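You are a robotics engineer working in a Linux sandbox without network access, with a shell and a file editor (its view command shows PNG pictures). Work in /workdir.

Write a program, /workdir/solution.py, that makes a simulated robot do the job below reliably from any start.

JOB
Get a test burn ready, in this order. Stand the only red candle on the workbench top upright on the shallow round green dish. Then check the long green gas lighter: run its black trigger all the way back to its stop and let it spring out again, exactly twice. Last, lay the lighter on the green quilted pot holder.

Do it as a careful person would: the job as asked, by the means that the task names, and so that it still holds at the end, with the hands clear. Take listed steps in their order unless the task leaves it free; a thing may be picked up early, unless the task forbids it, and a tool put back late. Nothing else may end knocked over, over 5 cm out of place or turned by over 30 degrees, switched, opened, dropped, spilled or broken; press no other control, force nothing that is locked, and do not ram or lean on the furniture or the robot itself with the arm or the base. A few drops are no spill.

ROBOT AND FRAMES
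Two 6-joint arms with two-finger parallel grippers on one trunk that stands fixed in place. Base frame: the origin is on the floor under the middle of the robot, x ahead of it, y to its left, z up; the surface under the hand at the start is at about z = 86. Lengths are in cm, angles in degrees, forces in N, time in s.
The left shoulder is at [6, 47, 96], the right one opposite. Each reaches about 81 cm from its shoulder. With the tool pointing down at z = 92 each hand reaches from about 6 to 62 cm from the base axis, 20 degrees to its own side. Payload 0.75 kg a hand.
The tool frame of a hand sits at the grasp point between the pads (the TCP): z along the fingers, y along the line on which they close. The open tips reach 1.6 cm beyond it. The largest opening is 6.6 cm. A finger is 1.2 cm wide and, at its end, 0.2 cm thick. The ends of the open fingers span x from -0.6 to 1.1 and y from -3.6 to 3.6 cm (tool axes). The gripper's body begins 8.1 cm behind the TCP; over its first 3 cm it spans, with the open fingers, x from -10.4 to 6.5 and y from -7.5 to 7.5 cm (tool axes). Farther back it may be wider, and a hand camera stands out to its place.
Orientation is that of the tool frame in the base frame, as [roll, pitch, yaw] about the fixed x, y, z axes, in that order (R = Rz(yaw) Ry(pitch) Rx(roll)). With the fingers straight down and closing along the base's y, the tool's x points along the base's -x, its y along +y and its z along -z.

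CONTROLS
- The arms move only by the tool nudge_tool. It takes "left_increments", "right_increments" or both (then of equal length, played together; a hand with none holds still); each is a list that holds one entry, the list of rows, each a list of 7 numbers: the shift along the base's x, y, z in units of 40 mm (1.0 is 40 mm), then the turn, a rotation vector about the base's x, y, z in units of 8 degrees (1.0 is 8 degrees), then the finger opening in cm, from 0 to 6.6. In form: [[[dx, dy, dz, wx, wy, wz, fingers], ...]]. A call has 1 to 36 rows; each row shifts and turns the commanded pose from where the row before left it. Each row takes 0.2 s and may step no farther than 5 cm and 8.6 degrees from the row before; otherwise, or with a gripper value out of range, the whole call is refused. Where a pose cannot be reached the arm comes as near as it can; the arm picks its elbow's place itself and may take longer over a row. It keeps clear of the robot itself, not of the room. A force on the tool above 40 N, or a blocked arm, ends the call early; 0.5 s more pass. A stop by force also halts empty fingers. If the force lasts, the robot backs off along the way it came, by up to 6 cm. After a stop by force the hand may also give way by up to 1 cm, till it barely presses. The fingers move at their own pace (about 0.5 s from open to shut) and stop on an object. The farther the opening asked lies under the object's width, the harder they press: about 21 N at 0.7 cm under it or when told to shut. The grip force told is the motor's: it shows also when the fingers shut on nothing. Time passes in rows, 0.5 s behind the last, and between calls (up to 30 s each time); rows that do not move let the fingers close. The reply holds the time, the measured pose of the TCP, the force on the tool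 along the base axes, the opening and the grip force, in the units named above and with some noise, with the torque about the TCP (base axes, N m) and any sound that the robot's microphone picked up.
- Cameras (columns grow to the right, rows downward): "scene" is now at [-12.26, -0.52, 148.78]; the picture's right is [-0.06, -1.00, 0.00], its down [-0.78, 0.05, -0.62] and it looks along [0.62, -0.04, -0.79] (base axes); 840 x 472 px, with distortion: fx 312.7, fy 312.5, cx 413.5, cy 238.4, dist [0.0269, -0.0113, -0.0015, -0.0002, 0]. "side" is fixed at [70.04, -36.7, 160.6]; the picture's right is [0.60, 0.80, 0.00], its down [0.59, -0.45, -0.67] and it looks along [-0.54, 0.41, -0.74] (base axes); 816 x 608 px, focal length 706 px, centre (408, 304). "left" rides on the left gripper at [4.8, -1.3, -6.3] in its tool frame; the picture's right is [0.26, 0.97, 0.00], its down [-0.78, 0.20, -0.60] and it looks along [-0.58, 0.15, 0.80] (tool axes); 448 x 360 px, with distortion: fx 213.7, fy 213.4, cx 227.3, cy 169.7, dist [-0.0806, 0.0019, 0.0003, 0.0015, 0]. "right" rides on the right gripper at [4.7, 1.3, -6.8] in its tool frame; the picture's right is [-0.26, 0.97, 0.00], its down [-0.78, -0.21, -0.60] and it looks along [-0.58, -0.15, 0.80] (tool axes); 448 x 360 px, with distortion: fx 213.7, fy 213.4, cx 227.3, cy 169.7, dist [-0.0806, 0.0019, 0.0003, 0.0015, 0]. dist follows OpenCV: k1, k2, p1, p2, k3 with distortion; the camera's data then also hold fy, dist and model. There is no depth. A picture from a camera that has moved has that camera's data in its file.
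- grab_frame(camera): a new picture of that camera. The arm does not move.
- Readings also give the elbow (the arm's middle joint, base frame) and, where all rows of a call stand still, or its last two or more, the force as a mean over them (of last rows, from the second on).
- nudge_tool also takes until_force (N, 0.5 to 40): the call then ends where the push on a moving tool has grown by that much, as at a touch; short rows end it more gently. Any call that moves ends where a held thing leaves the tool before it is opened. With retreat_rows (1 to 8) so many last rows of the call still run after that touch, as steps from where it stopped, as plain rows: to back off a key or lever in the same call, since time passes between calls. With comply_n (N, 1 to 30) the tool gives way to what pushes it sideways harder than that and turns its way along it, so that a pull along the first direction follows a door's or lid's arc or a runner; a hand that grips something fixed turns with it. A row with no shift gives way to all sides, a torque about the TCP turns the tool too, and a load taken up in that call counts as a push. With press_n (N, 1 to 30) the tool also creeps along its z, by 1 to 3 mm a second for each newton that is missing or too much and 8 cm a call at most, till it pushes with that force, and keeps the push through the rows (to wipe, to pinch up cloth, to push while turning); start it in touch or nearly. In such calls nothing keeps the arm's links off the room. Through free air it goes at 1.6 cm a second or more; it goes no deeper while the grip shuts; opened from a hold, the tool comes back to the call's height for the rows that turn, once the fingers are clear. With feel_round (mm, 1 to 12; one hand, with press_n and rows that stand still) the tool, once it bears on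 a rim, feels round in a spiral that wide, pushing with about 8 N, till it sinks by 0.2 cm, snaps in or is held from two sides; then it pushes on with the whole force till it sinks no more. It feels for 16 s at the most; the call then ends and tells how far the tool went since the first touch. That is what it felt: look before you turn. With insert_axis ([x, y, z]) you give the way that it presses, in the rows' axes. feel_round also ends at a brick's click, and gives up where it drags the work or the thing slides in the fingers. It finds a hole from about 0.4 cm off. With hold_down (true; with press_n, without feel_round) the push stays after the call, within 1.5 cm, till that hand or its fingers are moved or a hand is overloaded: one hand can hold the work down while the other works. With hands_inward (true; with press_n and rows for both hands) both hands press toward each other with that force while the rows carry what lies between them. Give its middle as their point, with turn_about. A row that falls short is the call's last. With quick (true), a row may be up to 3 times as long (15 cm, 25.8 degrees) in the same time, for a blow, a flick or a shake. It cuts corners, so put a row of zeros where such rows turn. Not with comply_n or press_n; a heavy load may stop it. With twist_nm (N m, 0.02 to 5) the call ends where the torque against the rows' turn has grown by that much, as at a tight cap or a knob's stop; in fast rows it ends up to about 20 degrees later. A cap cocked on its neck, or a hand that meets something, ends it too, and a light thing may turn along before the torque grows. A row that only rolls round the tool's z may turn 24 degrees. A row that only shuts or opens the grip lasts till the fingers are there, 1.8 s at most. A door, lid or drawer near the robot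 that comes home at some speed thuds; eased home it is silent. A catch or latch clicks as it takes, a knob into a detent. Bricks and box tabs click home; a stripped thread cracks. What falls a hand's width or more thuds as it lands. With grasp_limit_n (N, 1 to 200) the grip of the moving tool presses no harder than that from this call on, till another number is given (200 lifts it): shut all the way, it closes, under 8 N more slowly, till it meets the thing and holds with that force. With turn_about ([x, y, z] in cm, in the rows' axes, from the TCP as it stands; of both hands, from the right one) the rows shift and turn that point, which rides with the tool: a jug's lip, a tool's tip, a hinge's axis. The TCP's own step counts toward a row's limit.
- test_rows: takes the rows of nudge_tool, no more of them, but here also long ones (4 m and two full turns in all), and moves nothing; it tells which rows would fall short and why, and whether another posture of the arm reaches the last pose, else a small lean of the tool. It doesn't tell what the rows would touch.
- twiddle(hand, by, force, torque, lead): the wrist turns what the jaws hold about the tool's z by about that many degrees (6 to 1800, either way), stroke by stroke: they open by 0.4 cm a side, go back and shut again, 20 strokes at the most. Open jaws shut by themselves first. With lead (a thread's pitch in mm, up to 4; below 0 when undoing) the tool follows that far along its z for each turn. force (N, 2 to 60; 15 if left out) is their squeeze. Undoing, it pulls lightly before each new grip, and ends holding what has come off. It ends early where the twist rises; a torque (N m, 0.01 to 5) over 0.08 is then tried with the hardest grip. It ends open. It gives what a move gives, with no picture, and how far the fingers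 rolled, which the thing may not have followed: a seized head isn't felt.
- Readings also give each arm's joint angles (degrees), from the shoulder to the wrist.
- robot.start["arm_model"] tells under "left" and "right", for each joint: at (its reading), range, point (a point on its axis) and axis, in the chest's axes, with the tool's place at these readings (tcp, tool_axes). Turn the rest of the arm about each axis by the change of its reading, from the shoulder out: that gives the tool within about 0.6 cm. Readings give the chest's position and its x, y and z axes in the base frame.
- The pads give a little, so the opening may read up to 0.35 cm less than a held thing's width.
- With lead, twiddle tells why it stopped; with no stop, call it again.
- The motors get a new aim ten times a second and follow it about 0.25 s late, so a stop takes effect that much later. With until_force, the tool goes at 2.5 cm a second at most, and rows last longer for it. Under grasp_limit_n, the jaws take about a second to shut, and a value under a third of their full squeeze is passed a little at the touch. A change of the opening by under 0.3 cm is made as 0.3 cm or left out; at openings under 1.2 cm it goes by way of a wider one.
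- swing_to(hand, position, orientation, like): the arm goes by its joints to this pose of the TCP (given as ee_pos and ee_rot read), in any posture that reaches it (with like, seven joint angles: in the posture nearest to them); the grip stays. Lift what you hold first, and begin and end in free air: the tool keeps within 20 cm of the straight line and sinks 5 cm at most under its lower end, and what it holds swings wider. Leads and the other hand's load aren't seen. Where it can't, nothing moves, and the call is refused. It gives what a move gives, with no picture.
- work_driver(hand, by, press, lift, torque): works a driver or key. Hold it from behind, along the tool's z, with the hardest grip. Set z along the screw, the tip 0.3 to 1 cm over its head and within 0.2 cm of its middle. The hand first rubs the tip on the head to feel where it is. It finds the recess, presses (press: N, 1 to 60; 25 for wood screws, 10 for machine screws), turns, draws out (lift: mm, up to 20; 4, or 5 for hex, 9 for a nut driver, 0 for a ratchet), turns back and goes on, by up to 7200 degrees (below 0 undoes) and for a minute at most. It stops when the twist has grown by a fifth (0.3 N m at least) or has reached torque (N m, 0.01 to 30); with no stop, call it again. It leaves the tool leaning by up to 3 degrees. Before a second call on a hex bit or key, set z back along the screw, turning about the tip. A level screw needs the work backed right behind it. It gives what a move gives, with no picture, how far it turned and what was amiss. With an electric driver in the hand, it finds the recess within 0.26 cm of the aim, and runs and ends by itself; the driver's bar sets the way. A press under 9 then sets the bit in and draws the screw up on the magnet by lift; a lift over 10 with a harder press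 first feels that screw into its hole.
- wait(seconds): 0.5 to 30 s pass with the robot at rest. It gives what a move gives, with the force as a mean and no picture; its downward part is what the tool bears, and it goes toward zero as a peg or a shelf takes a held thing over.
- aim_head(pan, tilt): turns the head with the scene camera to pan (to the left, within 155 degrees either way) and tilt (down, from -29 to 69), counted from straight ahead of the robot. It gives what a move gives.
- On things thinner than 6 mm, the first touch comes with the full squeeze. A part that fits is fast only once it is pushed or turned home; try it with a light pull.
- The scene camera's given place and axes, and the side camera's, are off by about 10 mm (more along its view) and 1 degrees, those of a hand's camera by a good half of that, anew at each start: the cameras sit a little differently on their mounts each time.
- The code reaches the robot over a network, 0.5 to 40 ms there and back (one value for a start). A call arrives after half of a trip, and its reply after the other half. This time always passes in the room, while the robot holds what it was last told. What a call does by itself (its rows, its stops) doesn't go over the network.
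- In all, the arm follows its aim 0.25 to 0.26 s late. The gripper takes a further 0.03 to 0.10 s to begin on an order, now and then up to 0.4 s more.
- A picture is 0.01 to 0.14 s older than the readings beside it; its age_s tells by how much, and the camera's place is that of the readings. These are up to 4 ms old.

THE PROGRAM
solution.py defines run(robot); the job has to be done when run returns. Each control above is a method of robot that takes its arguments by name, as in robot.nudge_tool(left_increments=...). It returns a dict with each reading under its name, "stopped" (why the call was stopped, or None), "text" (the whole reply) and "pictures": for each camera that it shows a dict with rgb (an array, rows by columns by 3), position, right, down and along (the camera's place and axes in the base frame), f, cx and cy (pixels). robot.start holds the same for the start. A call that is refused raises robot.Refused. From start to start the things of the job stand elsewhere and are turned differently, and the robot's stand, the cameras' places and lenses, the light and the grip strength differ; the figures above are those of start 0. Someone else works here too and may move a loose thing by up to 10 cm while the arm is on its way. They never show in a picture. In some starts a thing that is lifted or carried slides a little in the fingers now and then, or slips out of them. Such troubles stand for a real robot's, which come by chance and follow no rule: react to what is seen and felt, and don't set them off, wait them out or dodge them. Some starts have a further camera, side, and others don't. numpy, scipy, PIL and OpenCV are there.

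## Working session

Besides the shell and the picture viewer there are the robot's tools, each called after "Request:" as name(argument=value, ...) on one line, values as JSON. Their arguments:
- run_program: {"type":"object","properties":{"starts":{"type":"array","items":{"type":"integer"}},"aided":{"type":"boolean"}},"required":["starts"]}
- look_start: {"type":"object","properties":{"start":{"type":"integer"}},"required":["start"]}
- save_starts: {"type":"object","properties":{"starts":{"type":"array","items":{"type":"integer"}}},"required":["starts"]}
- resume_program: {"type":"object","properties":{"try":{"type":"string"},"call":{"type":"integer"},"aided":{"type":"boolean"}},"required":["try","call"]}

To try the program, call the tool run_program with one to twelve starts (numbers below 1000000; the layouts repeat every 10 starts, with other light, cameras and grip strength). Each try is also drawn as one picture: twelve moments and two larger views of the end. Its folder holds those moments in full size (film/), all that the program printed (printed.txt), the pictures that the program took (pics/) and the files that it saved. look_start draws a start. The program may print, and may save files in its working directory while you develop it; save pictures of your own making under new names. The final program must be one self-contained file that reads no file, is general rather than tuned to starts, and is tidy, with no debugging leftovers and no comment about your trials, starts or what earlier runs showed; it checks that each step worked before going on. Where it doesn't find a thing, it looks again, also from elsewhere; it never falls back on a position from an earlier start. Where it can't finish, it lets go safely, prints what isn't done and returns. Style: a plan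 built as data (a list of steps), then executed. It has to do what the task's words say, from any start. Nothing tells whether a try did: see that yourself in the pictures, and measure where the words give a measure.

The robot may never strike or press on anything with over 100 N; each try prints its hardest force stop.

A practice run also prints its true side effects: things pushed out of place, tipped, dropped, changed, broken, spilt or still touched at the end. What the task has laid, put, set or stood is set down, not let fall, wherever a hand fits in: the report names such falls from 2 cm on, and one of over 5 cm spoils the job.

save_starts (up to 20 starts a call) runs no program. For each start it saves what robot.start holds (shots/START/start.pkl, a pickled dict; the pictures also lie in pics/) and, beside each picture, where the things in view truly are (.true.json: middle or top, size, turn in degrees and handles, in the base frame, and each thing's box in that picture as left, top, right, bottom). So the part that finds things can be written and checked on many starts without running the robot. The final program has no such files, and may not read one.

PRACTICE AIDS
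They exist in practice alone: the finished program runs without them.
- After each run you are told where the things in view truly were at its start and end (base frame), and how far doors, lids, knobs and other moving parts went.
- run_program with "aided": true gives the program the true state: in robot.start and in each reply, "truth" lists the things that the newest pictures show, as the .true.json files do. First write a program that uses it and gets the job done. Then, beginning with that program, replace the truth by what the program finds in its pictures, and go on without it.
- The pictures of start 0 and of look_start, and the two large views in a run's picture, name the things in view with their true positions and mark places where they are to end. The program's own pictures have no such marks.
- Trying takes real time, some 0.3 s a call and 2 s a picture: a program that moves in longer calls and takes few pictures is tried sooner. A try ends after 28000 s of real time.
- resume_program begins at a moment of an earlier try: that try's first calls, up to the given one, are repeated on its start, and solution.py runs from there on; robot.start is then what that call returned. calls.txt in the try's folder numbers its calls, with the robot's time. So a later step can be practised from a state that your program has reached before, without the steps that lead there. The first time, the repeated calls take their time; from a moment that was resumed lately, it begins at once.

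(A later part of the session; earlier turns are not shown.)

Request:
run_program(starts=[21,22,25,28,29], aided=true)

```text
start 21: the program ran to its end; ended at 189 s after 192 calls; force stops 0; side effects: none; picture: runs/016_start21/film.png
truly, at the start (base frame, cm): red candle middle [35.8, -24.5, 89.2], turned -10.0 degrees; candle dish middle [24.5, -31.7, 86.8], turned -179.0 degrees; lighter trigger middle [33.2, -2.2, 88.4], slid to -0.0 (shut 0.0, open 0.5); long gas lighter middle [32.8, -3.9, 87.0], turned 167.0 degrees; pot holder middle [33.4, 30.0, 86.6], turned 10.0 degrees; kitchen scale tare button middle [42.0, -30.0, 87.9], slid to -0.0 (shut 0.0, open 0.2); wicked tealight cup middle [44.8, -2.3, 87.3], turned -90.0 degrees; wicked tealight cup middle [44.4, 3.5, 87.3], turned -90.0 degrees; kitchen scale middle [50.9, -25.0, 86.9], turned -93.0 degrees; wicked tealight cup middle [51.0, -2.3, 87.3], turned -90.0 degrees; wicked tealight cup middle [50.6, 3.5, 87.3], turned -90.0 degrees; silicone candle mould middle [55.5, 18.0, 89.4], turned -90.0 degrees; nail middle [58.3, 15.2, 90.2], turned -90.0 degrees; packing drawer middle [43.2, -0.1, 73.1], slid to 0.0 (shut 0.0, open 38.0)
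truly, at the end (base frame, cm): red candle middle [24.6, -32.3, 89.7], turned -6.0 degrees; candle dish middle [24.5, -31.7, 86.8], turned -179.0 degrees; lighter trigger middle [32.5, 28.4, 89.4], slid to -0.0 (shut 0.0, open 0.5); long gas lighter middle [31.5, 27.0, 88.0], turned 143.0 degrees; pot holder middle [33.4, 30.0, 86.6], turned 10.0 degrees; enamel saucepan middle [60.6, 64.5, 90.4], turned 52.0 degrees; tool drawer middle [43.2, 59.7, 73.1], slid to 0.0 (shut 0.0, open 38.0); kitchen scale tare button middle [42.0, -30.0, 87.9], slid to -0.0 (shut 0.0, open 0.2)
truly, parts that move: lighter trigger slides from 0 (shut) to 5 (open) mm: -0 at the start, -0 to 5 on the way, -0 at the end; kitchen scale tare button slides from 0 (shut) to 2 (open) mm: -0 at the start, -0 to -0 on the way, -0 at the end; packing drawer slides from 0 (shut) to 380 (open) mm: 0 at the start, 0 to 0 on the way, 0 at the end; tool drawer slides from 0 (shut) to 380 (open) mm: 0 at the start, 0 to 0 on the way, 0 at the end
staged [35.2, -11.3, 87.0] 0
Done.

start 22: the program ran to its end; ended at 233 s after 206 calls; force stops 0; side effects: none; picture: runs/016_start22/film.png
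truly, at the start (base frame, cm): red candle middle [40.7, 1.6, 89.2], turned -141.0 degrees; candle dish middle [33.2, -22.9, 86.8], turned 177.0 degrees; lighter trigger middle [25.1, 18.3, 88.4], slid to -0.0 (shut 0.0, open 0.5); long gas lighter middle [26.1, 16.8, 87.0], turned -147.0 degrees; pot holder middle [31.5, 42.4, 86.6], turned 16.0 degrees; wicked tealight cup middle [46.6, 7.7, 87.3], turned -90.0 degrees; nail middle [52.7, 30.8, 90.2], turned -90.0 degrees; nail middle [52.7, 25.2, 90.2], turned -90.0 degrees; wicked tealight cup middle [46.2, 13.5, 87.3], turned -90.0 degrees; kitchen scale tare button middle [43.8, -20.0, 87.9], slid to -0.0 (shut 0.0, open 0.2); silicone candle mould middle [55.5, 28.0, 89.4], turned -90.0 degrees; wicked tealight cup middle [52.8, 7.7, 87.3], turned -90.0 degrees; nail middle [58.3, 30.8, 90.2], turned -90.0 degrees; nail middle [58.3, 25.2, 90.2], turned -90.0 degrees; wicked tealight cup middle [52.4, 13.5, 87.3], turned -90.0 degrees; kitchen scale middle [52.7, -15.0, 86.9], turned -93.0 degrees
truly, at the end (base frame, cm): red candle middle [32.9, -22.7, 89.7], turned -141.0 degrees; candle dish middle [33.2, -22.9, 86.8], turned 177.0 degrees; lighter trigger middle [31.8, 40.7, 89.4], slid to -0.0 (shut 0.0, open 0.5); long gas lighter middle [31.2, 39.1, 88.0], turned 159.0 degrees; pot holder middle [31.5, 42.4, 86.6], turned 16.0 degrees; enamel saucepan middle [60.6, 74.5, 90.4], turned 52.0 degrees; tool drawer middle [43.2, 69.7, 73.1], slid to 0.0 (shut 0.0, open 38.0); nail middle [52.7, 30.8, 90.2], turned -90.0 degrees
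truly, parts that move: lighter trigger slides from 0 (shut) to 5 (open) mm: -0 at the start, -0 to 5 on the way, -0 at the end; kitchen scale tare button slides from 0 (shut) to 2 (open) mm: -0 at the start, -0 to -0 on the way, -0 at the end; tool drawer slides from 0 (shut) to 380 (open) mm: 0 at the start, 0 to 0 on the way, 0 at the end; packing drawer slides from 0 (shut) to 380 (open) mm: 0 at the start, 0 to 0 on the way, 0 at the end
staged [33.3, 34.6, 87.9] 2
Done.

start 25: the program ran to its end; ended at 185 s after 172 calls; force stops 0; side effects: none; picture: runs/016_start25/film.png
truly, at the start (base frame, cm): red candle middle [55.2, -7.0, 89.2], turned 96.0 degrees; candle dish middle [39.8, -18.0, 86.8], turned -97.0 degrees; lighter trigger middle [40.3, 11.4, 88.4], slid to -0.0 (shut 0.0, open 0.5); long gas lighter middle [41.5, 10.2, 87.0], turned -135.0 degrees; pot holder middle [42.5, 39.2, 86.6], turned -68.0 degrees; wicked tealight cup middle [55.5, 8.5, 87.3], turned -90.0 degrees; wicked tealight cup middle [55.9, 2.7, 87.3], turned -90.0 degrees; second mould cavity middle [62.7, 20.2, 87.1], slid to -0.0 (shut 0.0, open 0.0); wicked tealight cup middle [61.7, 8.5, 87.3], turned -90.0 degrees; first mould cavity middle [62.7, 25.8, 87.1], slid to -0.0 (shut 0.0, open 0.0); silicone candle mould middle [65.5, 23.0, 89.4], turned -90.0 degrees; wicked tealight cup middle [62.1, 2.7, 87.3], turned -90.0 degrees; fourth mould cavity middle [68.3, 20.2, 87.1], slid to -0.0 (shut 0.0, open 0.0)
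truly, at the end (base frame, cm): red candle middle [39.8, -17.6, 89.7], turned 91.0 degrees; candle dish middle [39.8, -18.0, 86.8], turned -97.0 degrees; lighter trigger middle [41.3, 39.4, 89.4], slid to -0.0 (shut 0.0, open 0.5); long gas lighter middle [40.9, 37.7, 88.1], turned 167.0 degrees; pot holder middle [42.5, 39.2, 86.6], turned -67.0 degrees; tool drawer middle [53.2, 64.7, 73.1], slid to 0.0 (shut 0.0, open 38.0); enamel saucepan middle [70.6, 69.5, 90.4], turned 52.0 degrees
truly, parts that move: lighter trigger slides from 0 (shut) to 5 (open) mm: -0 at the start, -0 to 5 on the way, -0 at the end; second mould cavity slides from 0 (shut) to 0 (open) mm: -0 at the start, -0 to -0 on the way, -0 at the end; first mould cavity slides from 0 (shut) to 0 (open) mm: -0 at the start, -0 to -0 on the way, -0 at the end; fourth mould cavity slides from 0 (shut) to 0 (open) mm: -0 at the start, -0 to -0 on the way, -0 at the end; tool drawer slides from 0 (shut) to 380 (open) mm: 0 at the start, 0 to 0 on the way, 0 at the end; kitchen scale tare button slides from 0 (shut) to 2 (open) mm: -0 at the start, -0 to -0 on the way, -0 at the end; packing drawer slides from 0 (shut) to 380 (open) mm: 0 at the start, 0 to 0 on the way, 0 at the end; third mould cavity slides from 0 (shut) to 0 (open) mm: -0 at the start, -0 to -0 on the way, -0 at the end
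shift [-1. -9.  0.]
staged [45.6, 35.8, 88.1] 1
shift [-9. -3.  0.]
Done.

start 28: the program ran to its end; ended at 187 s after 169 calls; force stops 0; side effects: none; picture: runs/016_start28/film.png
truly, at the start (base frame, cm): red candle middle [42.0, 9.7, 89.2], turned 126.0 degrees; candle dish middle [25.8, -15.7, 86.8], turned 128.0 degrees; lighter trigger middle [29.0, 5.4, 88.4], slid to -0.0 (shut 0.0, open 0.5); long gas lighter middle [28.1, 6.9, 87.0], turned 31.0 degrees; pot holder middle [32.3, 43.0, 86.6], turned 13.0 degrees; nail middle [52.7, 20.2, 90.2], turned -90.0 degrees; kitchen scale tare button middle [49.1, -21.2, 87.9], slid to -0.0 (shut 0.0, open 0.2); nail middle [52.7, 25.8, 90.2], turned -90.0 degrees; wicked tealight cup middle [51.9, 6.5, 87.3], turned -90.0 degrees; second mould cavity middle [52.7, 20.2, 87.1], slid to -0.0 (shut 0.0, open 0.0); wicked tealight cup middle [51.5, 12.3, 87.3], turned -90.0 degrees; first mould cavity middle [52.7, 25.8, 87.1], slid to -0.0 (shut 0.0, open 0.0); silicone candle mould middle [55.5, 23.0, 89.4], turned -90.0 degrees; nail middle [58.3, 20.2, 90.2], turned -90.0 degrees; nail middle [58.3, 25.8, 90.2], turned -90.0 degrees; kitchen scale middle [58.0, -16.2, 86.9], turned -93.0 degrees
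truly, at the end (base frame, cm): red candle middle [26.0, -16.4, 89.7], turned 156.0 degrees; candle dish middle [25.8, -15.7, 86.8], turned 128.0 degrees; lighter trigger middle [33.0, 41.0, 87.6], slid to -0.0 (shut 0.0, open 0.5); long gas lighter middle [31.8, 41.9, 89.2], turned -126.0 degrees; pot holder middle [32.3, 43.0, 86.6], turned 13.0 degrees; enamel saucepan middle [60.6, 69.5, 90.4], turned 52.0 degrees; tool drawer middle [43.2, 64.7, 73.1], slid to 0.0 (shut 0.0, open 38.0)
truly, parts that move: lighter trigger slides from 0 (shut) to 5 (open) mm: -0 at the start, -0 to 5 on the way, -0 at the end; kitchen scale tare button slides from 0 (shut) to 2 (open) mm: -0 at the start, -0 to -0 on the way, -0 at the end; second mould cavity slides from 0 (shut) to 0 (open) mm: -0 at the start, -0 to -0 on the way, -0 at the end; first mould cavity slides from 0 (shut) to 0 (open) mm: -0 at the start, -0 to -0 on the way, -0 at the end; tool drawer slides from 0 (shut) to 380 (open) mm: 0 at the start, 0 to 0 on the way, 0 at the end; packing drawer slides from 0 (shut) to 380 (open) mm: 0 at the start, 0 to 0 on the way, 0 at the end; fourth mould cavity slides from 0 (shut) to 0 (open) mm: -0 at the start, -0 to -0 on the way, -0 at the end
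staged [27.3, 28.8, 88.1] 174
Done.

start 29: the program ran to its end; ended at 230 s after 223 calls; force stops 0; side effects: none; picture: runs/016_start29/film.png
truly, at the start (base frame, cm): red candle middle [46.7, 9.1, 89.2], turned 27.0 degrees; candle dish middle [36.9, -13.8, 86.8], turned 168.0 degrees; lighter trigger middle [33.5, 7.6, 88.4], slid to -0.0 (shut 0.0, open 0.5); long gas lighter middle [34.5, 6.2, 87.0], turned -145.0 degrees; pot holder middle [42.5, 31.6, 86.6], turned 170.0 degrees; nail middle [57.7, 25.2, 90.2], turned -90.0 degrees; silicone candle mould middle [60.5, 28.0, 89.4], turned -90.0 degrees; wicked tealight cup middle [59.9, 13.5, 87.3], turned -90.0 degrees; kitchen scale tare button middle [57.5, -20.0, 87.9], slid to -0.0 (shut 0.0, open 0.2); wicked tealight cup middle [60.3, 7.7, 87.3], turned -90.0 degrees; wicked tealight cup middle [66.1, 13.5, 87.3], turned -90.0 degrees; packing drawer middle [48.2, 9.9, 73.1], slid to 0.0 (shut 0.0, open 38.0); wicked tealight cup middle [66.5, 7.7, 87.3], turned -90.0 degrees; kitchen scale middle [66.4, -15.0, 86.9], turned -93.0 degrees
truly, at the end (base frame, cm): red candle middle [36.7, -13.9, 89.7], turned 24.0 degrees; candle dish middle [36.9, -13.8, 86.8], turned 168.0 degrees; lighter trigger middle [43.0, 32.9, 89.5], slid to -0.0 (shut 0.0, open 0.5); long gas lighter middle [43.6, 31.2, 88.1], turned -160.0 degrees; pot holder middle [42.5, 31.6, 86.6], turned 170.0 degrees; enamel saucepan middle [65.6, 74.5, 90.4], turned 52.0 degrees; tool drawer middle [48.2, 69.7, 73.1], slid to 0.0 (shut 0.0, open 38.0)
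truly, parts that move: lighter trigger slides from 0 (shut) to 5 (open) mm: -0 at the start, -0 to 5 on the way, -0 at the end; kitchen scale tare button slides from 0 (shut) to 2 (open) mm: -0 at the start, -0 to -0 on the way, -0 at the end; packing drawer slides from 0 (shut) to 380 (open) mm: 0 at the start, 0 to 0 on the way, 0 at the end; tool drawer slides from 0 (shut) to 380 (open) mm: 0 at the start, 0 to 0 on the way, 0 at the end
shift [-5.  8.  0.]
Trying to stand the red candle on the dish: the green dish could not be reached and made out from above
staged [42.0, 19.3, 87.0] 0
shift [-0. -9.  0.]
Done.
```

```bash
cd /workdir && python3 rep.py 016; cat build.sh; wc -l p1_vision.py p2_motion.py
```

```text
016_start21 r16/0 r16/0 r15/16 r12/21 r16/18 l28/122  [c8 f12 e12 F20 d0.1 t0] [c8 f12 e15 F24 d0.0 t0] q {'dish': 0.81, 'cand': 0.68, 'gas': 0.72, 'hold': 0.85} carry [4.7 4.1] rel [0.0, 0.0, 0.0] Fmax 30 [] [0.9736842105263158, 1.0]
016_start22 r24/0 l0/1 l0/0 l0/0 l0/133  [c12 f15 e18 F27 d0.1 t0] [c12 f15 e18 F24 d0.2 t0] q {'dish': 0.84, 'cand': 0.8, 'gas': (0.58, 2), 'hold': (0.84, 4)} carry [4.2 5.2] rel [0.0, 5.9, 0.0] Fmax 23 [] [1.0, 1.0]
016_start25 r36/0 r32/0 l9/-1 l6/-2 l0/-1 l0/-36  [c12 f21 e24 F35 d0.0 t0] [c15 f21 e24 F32 d0.2 t0] q {'dish': 0.73, 'cand': 0.67, 'gas': 0.73, 'hold': 0.77} carry [2.4 5.7] rel [0.0, 5.5, 0.0] Fmax 29 [] [1.0, 1.0]
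016_start28 r44/0 l3/0 l0/0 l4/0 l0/-25  [c12 f18 e21 F28 d0.1 t0] [c12 f15 e21 F31 d0.1 t0] q {'dish': 0.93, 'cand': 0.91, 'gas': (0.58, 1), 'hold': 0.87} carry [5.  5.1] rel [0.0, 6.0, -0.2] Fmax 26 [] [0.9605263157894737, 0.9605263157894737]
016_start29 l24/0 l48/-27 l0/1 l3/0 l0/1 l0/13  [c12 f21 e24 F33 d0.1 t0] [c15 f21 e24 F31 d0.1 t0] q {'dish': (0.78, 1), 'cand': 0.92, 'gas': 0.69, 'hold': 0.78} carry [5.5 5.4] rel [0.0, 0.0, 6.8, 0.5] Fmax 23 [] [1.0, 1.0]
#!/bin/bash
cd /workdir; cat p1_vision.py p2_motion.py "$@" > solution.py; python3 -c "import solution"
  450 p1_vision.py
  644 p2_motion.py
 1094 total
```

```bash
cd /workdir && cat p1_vision.py
```

```text
"""Get a test burn ready: candle on the dish, lighter clicked twice, lighter on the pot holder.

The head camera finds the things roughly. The hand cameras, calibrated against their own
fingers, then give each thing's place relative to the fingertips by fitting its outline.
Lengths are in cm, angles in degrees, forces in N.
"""
from collections import namedtuple

import cv2
import numpy as np
from scipy.optimize import least_squares
from scipy.spatial.transform import Rotation

# ---------------------------------------------------------------- geometry

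UP = np.array([0.0, 0.0, 1.0])
BENCH_Z = 86.0
WORK_AREA = ((12.0, 75.0), (-55.0, 65.0))


def rot(vector):
    """Rotation matrix of a rotation vector."""
    return cv2.Rodrigues(np.radians(np.asarray(vector, float)))[0]


def rotvec(matrix):
    return Rotation.from_matrix(matrix).as_rotvec(degrees=True)


def norm(vector):
    return float(np.linalg.norm(vector))


def flat(vector):
    return np.array([vector[0], vector[1], 0.0])


def direction(angle):
    return np.array([np.cos(np.radians(angle)), np.sin(np.radians(angle)), 0.0])


def angle_of(vector):
    return float(np.degrees(np.arctan2(vector[1], vector[0])))


def angle_between(first, second):
    return float(np.degrees(np.arctan2(norm(np.cross(first, second)), first @ second)))


def wrap(angle, period=360.0):
    return (angle + period / 2) % period - period / 2


def ramp(values, zero, one):
    return np.clip((values - zero) / (one - zero), 0.0, 1.0)


def grid(*axes):
    return np.stack(np.meshgrid(*axes, indexing="ij"), -1).reshape(-1, len(axes)).astype(float)


def ring(radius, z, count=48):
    return np.array([radius * direction(a) + z * UP for a in np.arange(count) * 360 / count])


def rounded(corners, radius, heights=(-90, -60, -30, 0, 30, 60, 90)):
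    """Points on the hull of balls round the given corners."""
    ball = np.vstack([ring(radius * direction(h)[0], radius * direction(h)[1], 24) for h in heights])
    return (corners[:, None] + ball).reshape(-1, 3)


def in_work_area(point):
    return all(low < value < high for value, (low, high) in zip(point, WORK_AREA))


# ---------------------------------------------------------------- the things

# A shape is a list of convex parts, each a cloud of surface points and the name of its colour.
# The candle's wick points along its z; the lighter's barrel points along its x.
CANDLE_RADIUS, CANDLE_HALF = 1.9, 2.6
CANDLE = [(np.vstack([ring(CANDLE_RADIUS, -CANDLE_HALF), ring(CANDLE_RADIUS, CANDLE_HALF)]), "red")]
DISH_RADIUS, DISH_FLOOR = 5.5, 0.5
DISH = [(np.vstack([ring(DISH_RADIUS, 1.25), ring(DISH_RADIUS - 0.1, 1.5), ring(3.3, 0.0)]), "olive")]
HOLDER_HALF, HOLDER_TOP = 7.4, 1.1
HOLDER = [(rounded(grid([-4.3, 4.3], [-4.3, 4.3], [0.2, 0.7]), HOLDER_HALF - 4.3, [0]), "green or dark")]
LIGHTER = [(rounded(grid([-4.95, 4.95], [-0.7, 0.7], [-0.43, 0.43]), 0.57), "dull"),
           (grid([-4.4, -0.32], [-0.62, 0.62], [1.0]), "bright")]
TRIGGER_TOP = np.array([3.33, 0.0, 1.8])
TRIGGER_TRAVEL = 0.5

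# A hand camera's sighting is exact relative to that hand's pose as it is read.
Sighting = namedtuple("Sighting", "position axes quality")


# ---------------------------------------------------------------- pictures

def sample(image, pixels):
    """Image values at an array (..., 2) of pixels; zero outside the image."""
    maps = np.atleast_2d(pixels[..., 0]), np.atleast_2d(pixels[..., 1])
    values = cv2.remap(image, *(m.astype(np.float32) for m in maps), cv2.INTER_LINEAR)
    return values.reshape(pixels.shape[:-1] + image.shape[2:])


class Picture:
    """A camera frame with its pose, and soft masks of the colours that matter."""

    def __init__(self, data):
        self.lens = np.array([[data["f"], 0, data["cx"]],
                              [0, data.get("fy", data["f"]), data["cy"]], [0, 0, 1]], float)
        self.distortion = np.array(data.get("dist", np.zeros(5)), float)
        self.position = np.array(data["position"], float)
        self.axes = rot(rotvec(np.array([data["right"], data["down"], data["along"]]).T))
        self.pivot = None
        self.rgb = cv2.GaussianBlur(np.asarray(data["rgb"], np.float32), (0, 0), 0.9)
        self.clear = np.zeros(self.rgb.shape[:2], np.float32)
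        self.clear[3:-3, 3:-3] = 1
        self.masks = self._colour_masks()

    def _colour_masks(self):
        pixels = cv2.blur(self.rgb, (9, 9))[::3, ::3].reshape(-1, 3)
        black = pixels[pixels.sum(1) <= np.percentile(pixels.sum(1), 1)].mean(0)
        r, g, b = np.maximum(self.rgb - black + 2, 0.5).transpose(2, 0, 1)
        value, chroma = np.maximum(r, g), np.hypot(g - b, r - g)
        saturation = chroma / (value + 3)
        hue = wrap(np.degrees(np.arctan2(g - b, r - g)) - 90) + 90
        green = ramp(chroma, 2, 5) * ramp(hue, 90, 110) * ramp(hue, 190, 175)
        vivid = green * ramp(saturation, 0.68, 0.8) * ramp(hue, 140, 132)
        return {
            "red": ramp(chroma, 4, 8) * ramp(hue, 24, 14) * ramp(hue, -35, -20) * ramp(saturation, 0.3, 0.45),
            "olive": ramp(chroma, 2, 5) * ramp(hue, 52, 64) * ramp(hue, 120, 105) * ramp(saturation, 0.7, 0.55)
            * ramp(value, 110, 80),
            "green": green,
            "vivid": vivid,
            "green or dark": np.maximum(green, ramp(r / g, 1.2, 1.0)),
            "bright": 2 * np.log(value + 8),
            "dull": -2 * np.log(value + 8) - 2 * vivid,
        }

    def pixels_of(self, local):
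        """Pixels of points given in the camera's own frame."""
        x, y = np.moveaxis(local[..., :2] / np.maximum(local[..., 2:], 0.5), -1, 0)
        k1, k2, p1, p2, k3 = self.distortion
        r2 = np.minimum(x * x + y * y, 3.0)
        scale = 1 + r2 * (k1 + r2 * (k2 + r2 * k3)) + 2 * (p1 * y + p2 * x)
        return np.stack([x * scale + p2 * r2, y * scale + p1 * r2], -1) \
            * np.diag(self.lens)[:2] + self.lens[:2, 2]

    def project(self, points):
        return self.pixels_of((points - self.position) @ self.axes)

    def on_plane(self, pixels, z):
        """Where the pixels' rays meet a level plane; far off for rays that do not."""
        ideal = cv2.undistortPoints(np.asarray(pixels, float).reshape(-1, 1, 2), self.lens, self.distortion)
        rays = np.c_[ideal[:, 0], np.ones(len(ideal))] @ self.axes.T
        return self.position + rays * (self.position[2] - z) / np.maximum(-rays[:, 2:], 0.01)

    def covers(self, points):
        """Whether points are ahead and, for a hand camera, near enough to be told apart."""
        rays = points - self.position
        return (rays @ self.axes[:, 2] > 2) & (np.linalg.norm(rays, axis=-1) < (200 if self.pivot is None else 36))

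    def blobs(self, colour, least=25):
        """Pixel lists of the patches of a colour, largest first."""
        mask = (self.masks[colour] * self.clear > 0.5).astype(np.uint8)
        mask = cv2.morphologyEx(mask, cv2.MORPH_OPEN, np.ones((4, 4), np.uint8))
        _, labels, stats, _ = cv2.connectedComponentsWithStats(mask)
        areas = stats[1:, cv2.CC_STAT_AREA]
        return [np.argwhere(labels == i + 1)[:, ::-1] for i in np.argsort(-areas)[:8] if areas[i] >= least]

    def hide(self, pixels, margin=3):
        """Leave the hull of these pixels out of all fitting."""
        hull = cv2.convexHull(np.clip(pixels, -2000, 2000).astype(np.int32))
        cv2.fillConvexPoly(self.clear, hull, 0)
        cv2.polylines(self.clear, [hull], True, 0, 2 * margin)

    def hide_shape(self, shape, sighting):
        self.hide(self.project(sighting.position + shape[0][0] @ sighting.axes.T), 2)

    def mean(self, values, pixels):
        """Mean of those values whose pixels are in clear view."""
        weights = sample(self.clear, pixels)
        return float((values * weights).sum() / max(weights.sum(), 3.0))

    def edges(self, pixels, normals, reach, colour=None):
        """Seek along each normal where a colour ends or, with none given, the sharpest change."""
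        step, width = (1.0, 3) if colour else (0.25, 4)
        offsets = np.arange(-reach - (width - 0.5) * step, reach + width * step, step)
        lines = pixels[:, None] + offsets[:, None] * normals[:, None]
        sums = np.cumsum(sample(self.masks[colour] if colour else self.rgb, lines), 1) / width
        sums = np.concatenate([0 * sums[:, :1], sums], 1)
        drop = 2 * sums[:, width:-width] - sums[:, :-2 * width] - sums[:, 2 * width:]
        strength = drop / 0.3 if colour else np.linalg.norm(drop, axis=2) / 2.5
        places = np.linspace(-reach, reach, strength.shape[1])
        best = (strength * (1 - 0.25 * np.abs(places) / reach)).argmax(1)
        found = pixels + places[best, None] * normals
        good = (strength.max(1) > 1) & (np.abs(places[best]) < reach) & (sample(self.clear, found) > 0.9)
        return found, good


def unit_normals(pixels, further):
    tangents = further - pixels
    return tangents[:, ::-1] * [1, -1] / (np.linalg.norm(tangents, axis=1, keepdims=True) + 1e-9)


# ---------------------------------------------------------------- hand cameras

FINGERTIP = np.array([0.29, 0.0, 1.6])
KNUCKLE = grid([-3.0, 1.5], [0.5, 3.6], [-4.5, -2.3])


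def finger_corners(opening, side, length=1.0):
    """The outline of one finger's end in the tool frame: outer edge, tip, inner edge."""
    outer, inner = np.array([0.775, 0.225, 1.6]), np.array([-0.19, -0.01, 1.6])
    corners = np.array([outer + length * np.array([0.536, 1.079, -2.6]), outer, [0.775, -0.01, 1.6],
                        inner, inner + length * np.array([-1.607, 0.441, -4.5])])
    return (corners + [0, opening / 2, 0]) * [1, side, 1]


def calibrate_mount(picture, place, axes, opening):
    """Refine a hand camera's pose in the tool frame from its view of the open fingers.

    Returns the place, the axes and the share of the fingers' outline that agrees.
    """
    points, ahead = [], []
    for side in (-1, 1):
        corners = finger_corners(opening, side)
        for first, count in ((0, 14), (2, 6), (3, 18)):
            span = corners[first + 1] - corners[first]
            line = corners[first] + np.linspace(0.15, norm(span) - 0.15, count)[:, None] * span / norm(span)
            points.append(line)
            ahead.append(line - 0.01 * side * span)
    points, ahead = np.vstack(points), np.vstack(ahead)

    def seen(x, which):
        return picture.pixels_of(((which - place) @ axes - x[:3]) @ rot(x[3:]))

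    normals = unit_normals(seen(np.zeros(6), points), seen(np.zeros(6), ahead))
    shifts = grid(np.arange(-2, 2, 0.13), np.arange(-2, 2, 0.13), np.arange(-3, 3, 0.3))
    trial = picture.pixels_of((points - place) @ axes - shifts[:, None])
    light = np.log(np.exp(picture.masks["bright"] / 2) + 17)
    contrast = np.clip(sample(light, trial + 4 * normals) - sample(light, trial - 4 * normals), -0.7, 0.7)
    x = np.r_[shifts[contrast.sum(1).argmax()], 0, 0, 0]
    for reach in (6, 3, 2):
        normals = unit_normals(seen(x, points), seen(x, ahead))
        found, good = picture.edges(seen(x, points), normals, reach)

        def misses(x):
            return ((seen(x, points) - found) * normals).sum(1)

        x = least_squares(lambda x: np.r_[misses(x)[good] / 0.5, x / [0.6, 0.6, 1, 0.5, 0.5, 0.5]],
                          x, loss="soft_l1", f_scale=2).x
    return place + axes @ x[:3], axes @ rot(x[3:]), float(np.mean(good & (np.abs(misses(x)) < 1)))


# ---------------------------------------------------------------- finding things

def outline(cloud, pixels, count):
    """Evenly spread points on a convex part's outline, and points just further along it."""
    hull = cv2.convexHull(pixels.astype(np.float32), returnPoints=False)[:, 0]
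    corners = cloud[np.r_[hull, hull[0]]]
    walked = np.r_[0, np.cumsum(np.linalg.norm(np.diff(corners, axis=0), axis=1))]
    stops = (np.arange(count) + 0.5) * walked[-1] / count
    return [np.stack([np.interp(stops + more, walked, c) for c in corners.T], 1) for more in (0, 0.02)]


def fit_shape(picture, shape, position, axes, free_tilt=3.0):
    """Fit a shape's outline: its place and yaw, and for a hand camera the error of the hand's tilt."""
    if picture.pivot is None:
        pivot, spread, reaches = position, np.array([5, 5, 0.02, 20, 0.1, 0.1]), (8, 4, 2, 1.5)
    else:
        pivot, spread, reaches = picture.pivot, np.array([5, 5, 0.6, 20, free_tilt, free_tilt]), (20, 12, 6, 3, 2)

    def posed(x):
        tilt = rot((x[4], x[5], 0))
        return pivot + tilt @ (position + x[:3] - pivot), tilt @ rot(UP * x[3]) @ axes

    def placed(x, points):
        origin, turned = posed(x)
        return origin + points @ turned.T

    def seen(x, points):
        return picture.project(placed(x, points))

    def undistorted(x, points):
        local = (placed(x, points) - picture.position) @ picture.axes
        return 1000 * local[:, :2] / np.maximum(local[:, 2:], 0.5)

    x = np.zeros(6)
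    for reach in reaches:
        rough = reach > 3
        parts = []
        for (cloud, colour), count in zip(shape, (90, 36) if axes[2, 2] > 0.7 else (90,)):
            points, ahead = outline(cloud, undistorted(x, cloud), count)
            normals = unit_normals(seen(x, points), seen(x, ahead))
            parts.append((points, normals,
                          *picture.edges(seen(x, points), normals, reach, colour if rough else None)))
        points, normals, found, good = (np.concatenate(column) for column in zip(*parts))
        if good.sum() < 12:
            return Sighting(position, axes, 0.0)
        noise = reach / 3 if rough else 0.8

        def misses(x):
            return ((seen(x, points) - found) * normals).sum(1)

        def costs(x):
            scaled = misses(x)[good] / noise
            return np.r_[0.6 * np.sign(scaled) * np.sqrt(np.log1p(scaled ** 2)), x / spread]

        x = least_squares(costs, x, x_scale=[1, 1, 1, 5, 5, 5], max_nfev=15).x
    in_view = sample(picture.clear, seen(x, points)) > 0.9
    quality = (good & (np.abs(misses(x)) < 1.2)).sum() / max(in_view.sum(), 0.5 * len(points))
    return Sighting(*posed(x), float(quality))


class TopView:
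    """A picture laid out on a level plane over the work area."""

    CELL = 0.3

    def __init__(self, picture, z):
        xs, ys = (np.arange(low, high, self.CELL) for low, high in WORK_AREA)
        self.places = grid(xs, ys, [z]).reshape(len(xs), len(ys), 3)
        pixels = picture.project(self.places)
        self.clear = sample(picture.clear, pixels) * picture.covers(self.places)
        self.masks = {name: sample(mask, pixels) for name, mask in picture.masks.items()}

    def morph(self, image, operation, width):
        size = 2 * round(width / self.CELL / 2) + 1
        return cv2.morphologyEx(image, operation, cv2.getStructuringElement(cv2.MORPH_ELLIPSE, (size, size)))

    def dark_green_bars(self):
        """Narrow greenish things that are darker than their ground, with labels and glare filled in."""
        filled = self.morph(self.masks["dull"] - 12 * (1 - self.clear), cv2.MORPH_CLOSE, 2.4)
        narrow = ramp(self.morph(filled, cv2.MORPH_TOPHAT, 6.0), 0.4, 1.6) * (1 - self.masks["vivid"])
        return narrow * self.morph(self.masks["green"] + self.masks["olive"], cv2.MORPH_CLOSE, 2.4).clip(0, 1)

    def matches(self, mask, half, corner, yaws, count):
        """Likely places on the bench, and yaws, of a rounded rectangle in a mask."""
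        shown = mask * self.clear
        span = np.arange(-38, 39) * self.CELL
        scores = []
        for yaw in yaws:
            beyond = np.abs(grid(span, span, [0]) @ rot(UP * yaw))[:, :2] - half + corner
            gap = (np.linalg.norm(np.maximum(beyond, 0), axis=1) - corner).reshape(len(span), -1)
            terms = ((1.25 * shown - 0.25 * self.clear, gap < 0), (-shown, (gap > 0.5) & (gap < 2)))
            scores.append(sum(cv2.filter2D(image, -1, zone / zone.sum(), borderType=cv2.BORDER_CONSTANT)
                              for image, zone in terms))
        scores, found = np.array(scores), []
        while len(found) < count and scores.max() > 0.15:
            k, i, j = np.unravel_index(scores.argmax(), scores.shape)
            found.append((flat(self.places[i, j]) + BENCH_Z * UP, rot(UP * yaws[k])))
            scores[:, np.linalg.norm(self.places - self.places[i, j], axis=2) < 3] = 0
        return found


def best_of(sightings, least):
    return max((s for s in sightings if s.quality >= least), key=lambda s: s.quality, default=None)


def rod_contrast(picture, sighting, axis, along, aside):
    """How clearly a thin rod shows against what lies on both sides of it."""
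    line = sighting.position + np.outer(along, axis)
    across = np.cross(axis, sighting.position - picture.position)
    left, middle, right = (picture.project(line + k * aside * across / norm(across)) for k in (-1, 0, 1))
    light = np.log(picture.rgb + 10)
    differences = [np.linalg.norm(sample(light, middle) - sample(light, side), axis=1) for side in (left, right)]
    return picture.mean(np.minimum(*differences), middle)


def label_contrast(picture, lighter):
    """How much brighter the label's place is than the rim beside it and than the trigger's place."""
    def pixels(xs, y, z):
        return picture.project(lighter.position + grid(xs, [y], [z]) @ lighter.axes.T)

    along = np.linspace(-4.0, -0.7, 12)
    label = pixels(along, 0.3, 1.0)
    others = [pixels(along, -1.0, 0.9), pixels(along, 1.0, 0.9), pixels(4.5 + along / 2, 0, 1.8),
              pixels(0 * along - 5.0, 0.3, 1.0)]
    light, left, right, trigger, butt = (sample(picture.masks["bright"], p) for p in [label] + others)
    return picture.mean(light - np.max([(left + right) / 2, trigger, butt], 0), label)


def find_dish(picture):
    view = TopView(picture, BENCH_Z + 1.3)
    poses = view.matches(view.masks["olive"], DISH_RADIUS, DISH_RADIUS, [0], 2)
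    return best_of((fit_shape(picture, DISH, *pose) for pose in poses), 0.5)


def find_holder(picture):
    """The pot holder; as its hem is uneven, it is judged by the green inside and outside its outline."""
    def judged(holder):
        rim = HOLDER[0][0] @ holder.axes.T
        rim = rim[np.linalg.norm(rim, axis=1) > HOLDER_HALF + 1]
        inside, outside = (picture.project(holder.position + scale * rim + 0.6 * UP) for scale in (0.72, 1.25))
        green = [picture.mean(sample(picture.masks["green"], pixels), pixels) for pixels in (inside, outside)]
        return holder._replace(quality=(holder.quality + 2 * (green[0] - green[1])) / 3)

    view = TopView(picture, BENCH_Z + 0.6)
    poses = view.matches(view.masks["green"], HOLDER_HALF, 3.0, range(0, 90, 10), 3)
    return best_of((judged(fit_shape(picture, HOLDER, *pose)) for pose in poses), 0.66)


def find_lighter(picture):
    """The lighter, label up or rolled over; its label or else its barrel tells the ends apart."""
    view = TopView(picture, BENCH_Z + 1.3)
    upright, rolled = [], []
    for place, axes in view.matches(view.dark_green_bars(), (5.6, 1.35), 0.5, range(0, 180, 6), 3):
        beside = picture.project(place + grid([-3, 0, 3], [-3.5, 3.5], [1.0]) @ axes.T)
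        height = 1.0 + HOLDER_TOP * ramp(picture.mean(sample(picture.masks["green"], beside), beside), 0.3, 0.7)
        place = picture.on_plane(picture.project(place + UP), BENCH_Z + height)[0]
        body = fit_shape(picture, LIGHTER[:1], place, axes)
        ends = [body, body._replace(axes=rot(UP * 180) @ body.axes)]
        for slides in ([np.zeros(3)], grid(np.arange(-7, 0.6, 0.5), np.arange(-1.5, 1.6, 0.3), [0])):
            guesses = (end._replace(position=end.position + end.axes @ slide) for end in ends for slide in slides)
            guess = max(guesses, key=lambda guess: label_contrast(picture, guess))
            whole = fit_shape(picture, LIGHTER, guess.position, guess.axes)
            if label_contrast(picture, whole) > 0.4:
                if whole.quality > 0.85:
                    return whole
                upright.append(whole)
        barrels = [rod_contrast(picture, end, end.axes[:, 0], np.linspace(6.2, 14, 20), 1.0) for end in ends]
        if max(barrels) > 0.1:
            axes = ends[np.argmax(barrels)].axes
            rolled += [fit_shape(picture, LIGHTER, place, axes @ rot((roll, 0, 0))) for roll in (90, 180)]
    return best_of(upright, 0.55) or best_of(rolled, 0.6)


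def find_candle(picture):
    """The candle, standing or lying; a lying one has its z towards the wick."""
    standing, lying = [], []
    for blob in picture.blobs("red"):
        middle = picture.on_plane(blob.mean(0), BENCH_Z + CANDLE_HALF)[0]
        hull = cv2.convexHull(picture.project(middle + CANDLE[0][0]).astype(np.float32))
        if not (in_work_area(middle) and picture.covers(middle) and 0.4 < len(blob) / cv2.contourArea(hull) < 1.8):
            continue
        standing.append(fit_shape(picture, CANDLE, middle, np.eye(3)))
        if standing[-1].quality < 0.9:
            middle = picture.on_plane(blob.mean(0), BENCH_Z + CANDLE_RADIUS)[0]
            lying += [fit_shape(picture, CANDLE, middle, rot(UP * yaw) @ rot((0, 90, 0)))
                      for yaw in range(0, 180, 30)]
    upright = best_of(standing, 0.5)
    fallen = best_of(lying, upright.quality + 0.1 if upright else 0.5)
    if fallen is None:
        return upright

    def wick_evidence(axes):
        hidden = max(0.0, direction(angle_between(axes[:, 2], fallen.position - picture.position))[0])
        return rod_contrast(picture, fallen, axes[:, 2], CANDLE_HALF + np.linspace(0.3, 1, 8), 0.4) + 0.3 * hidden ** 2

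    return fallen._replace(axes=max([fallen.axes, rot(UP * 180) @ fallen.axes], key=wick_evidence))
```

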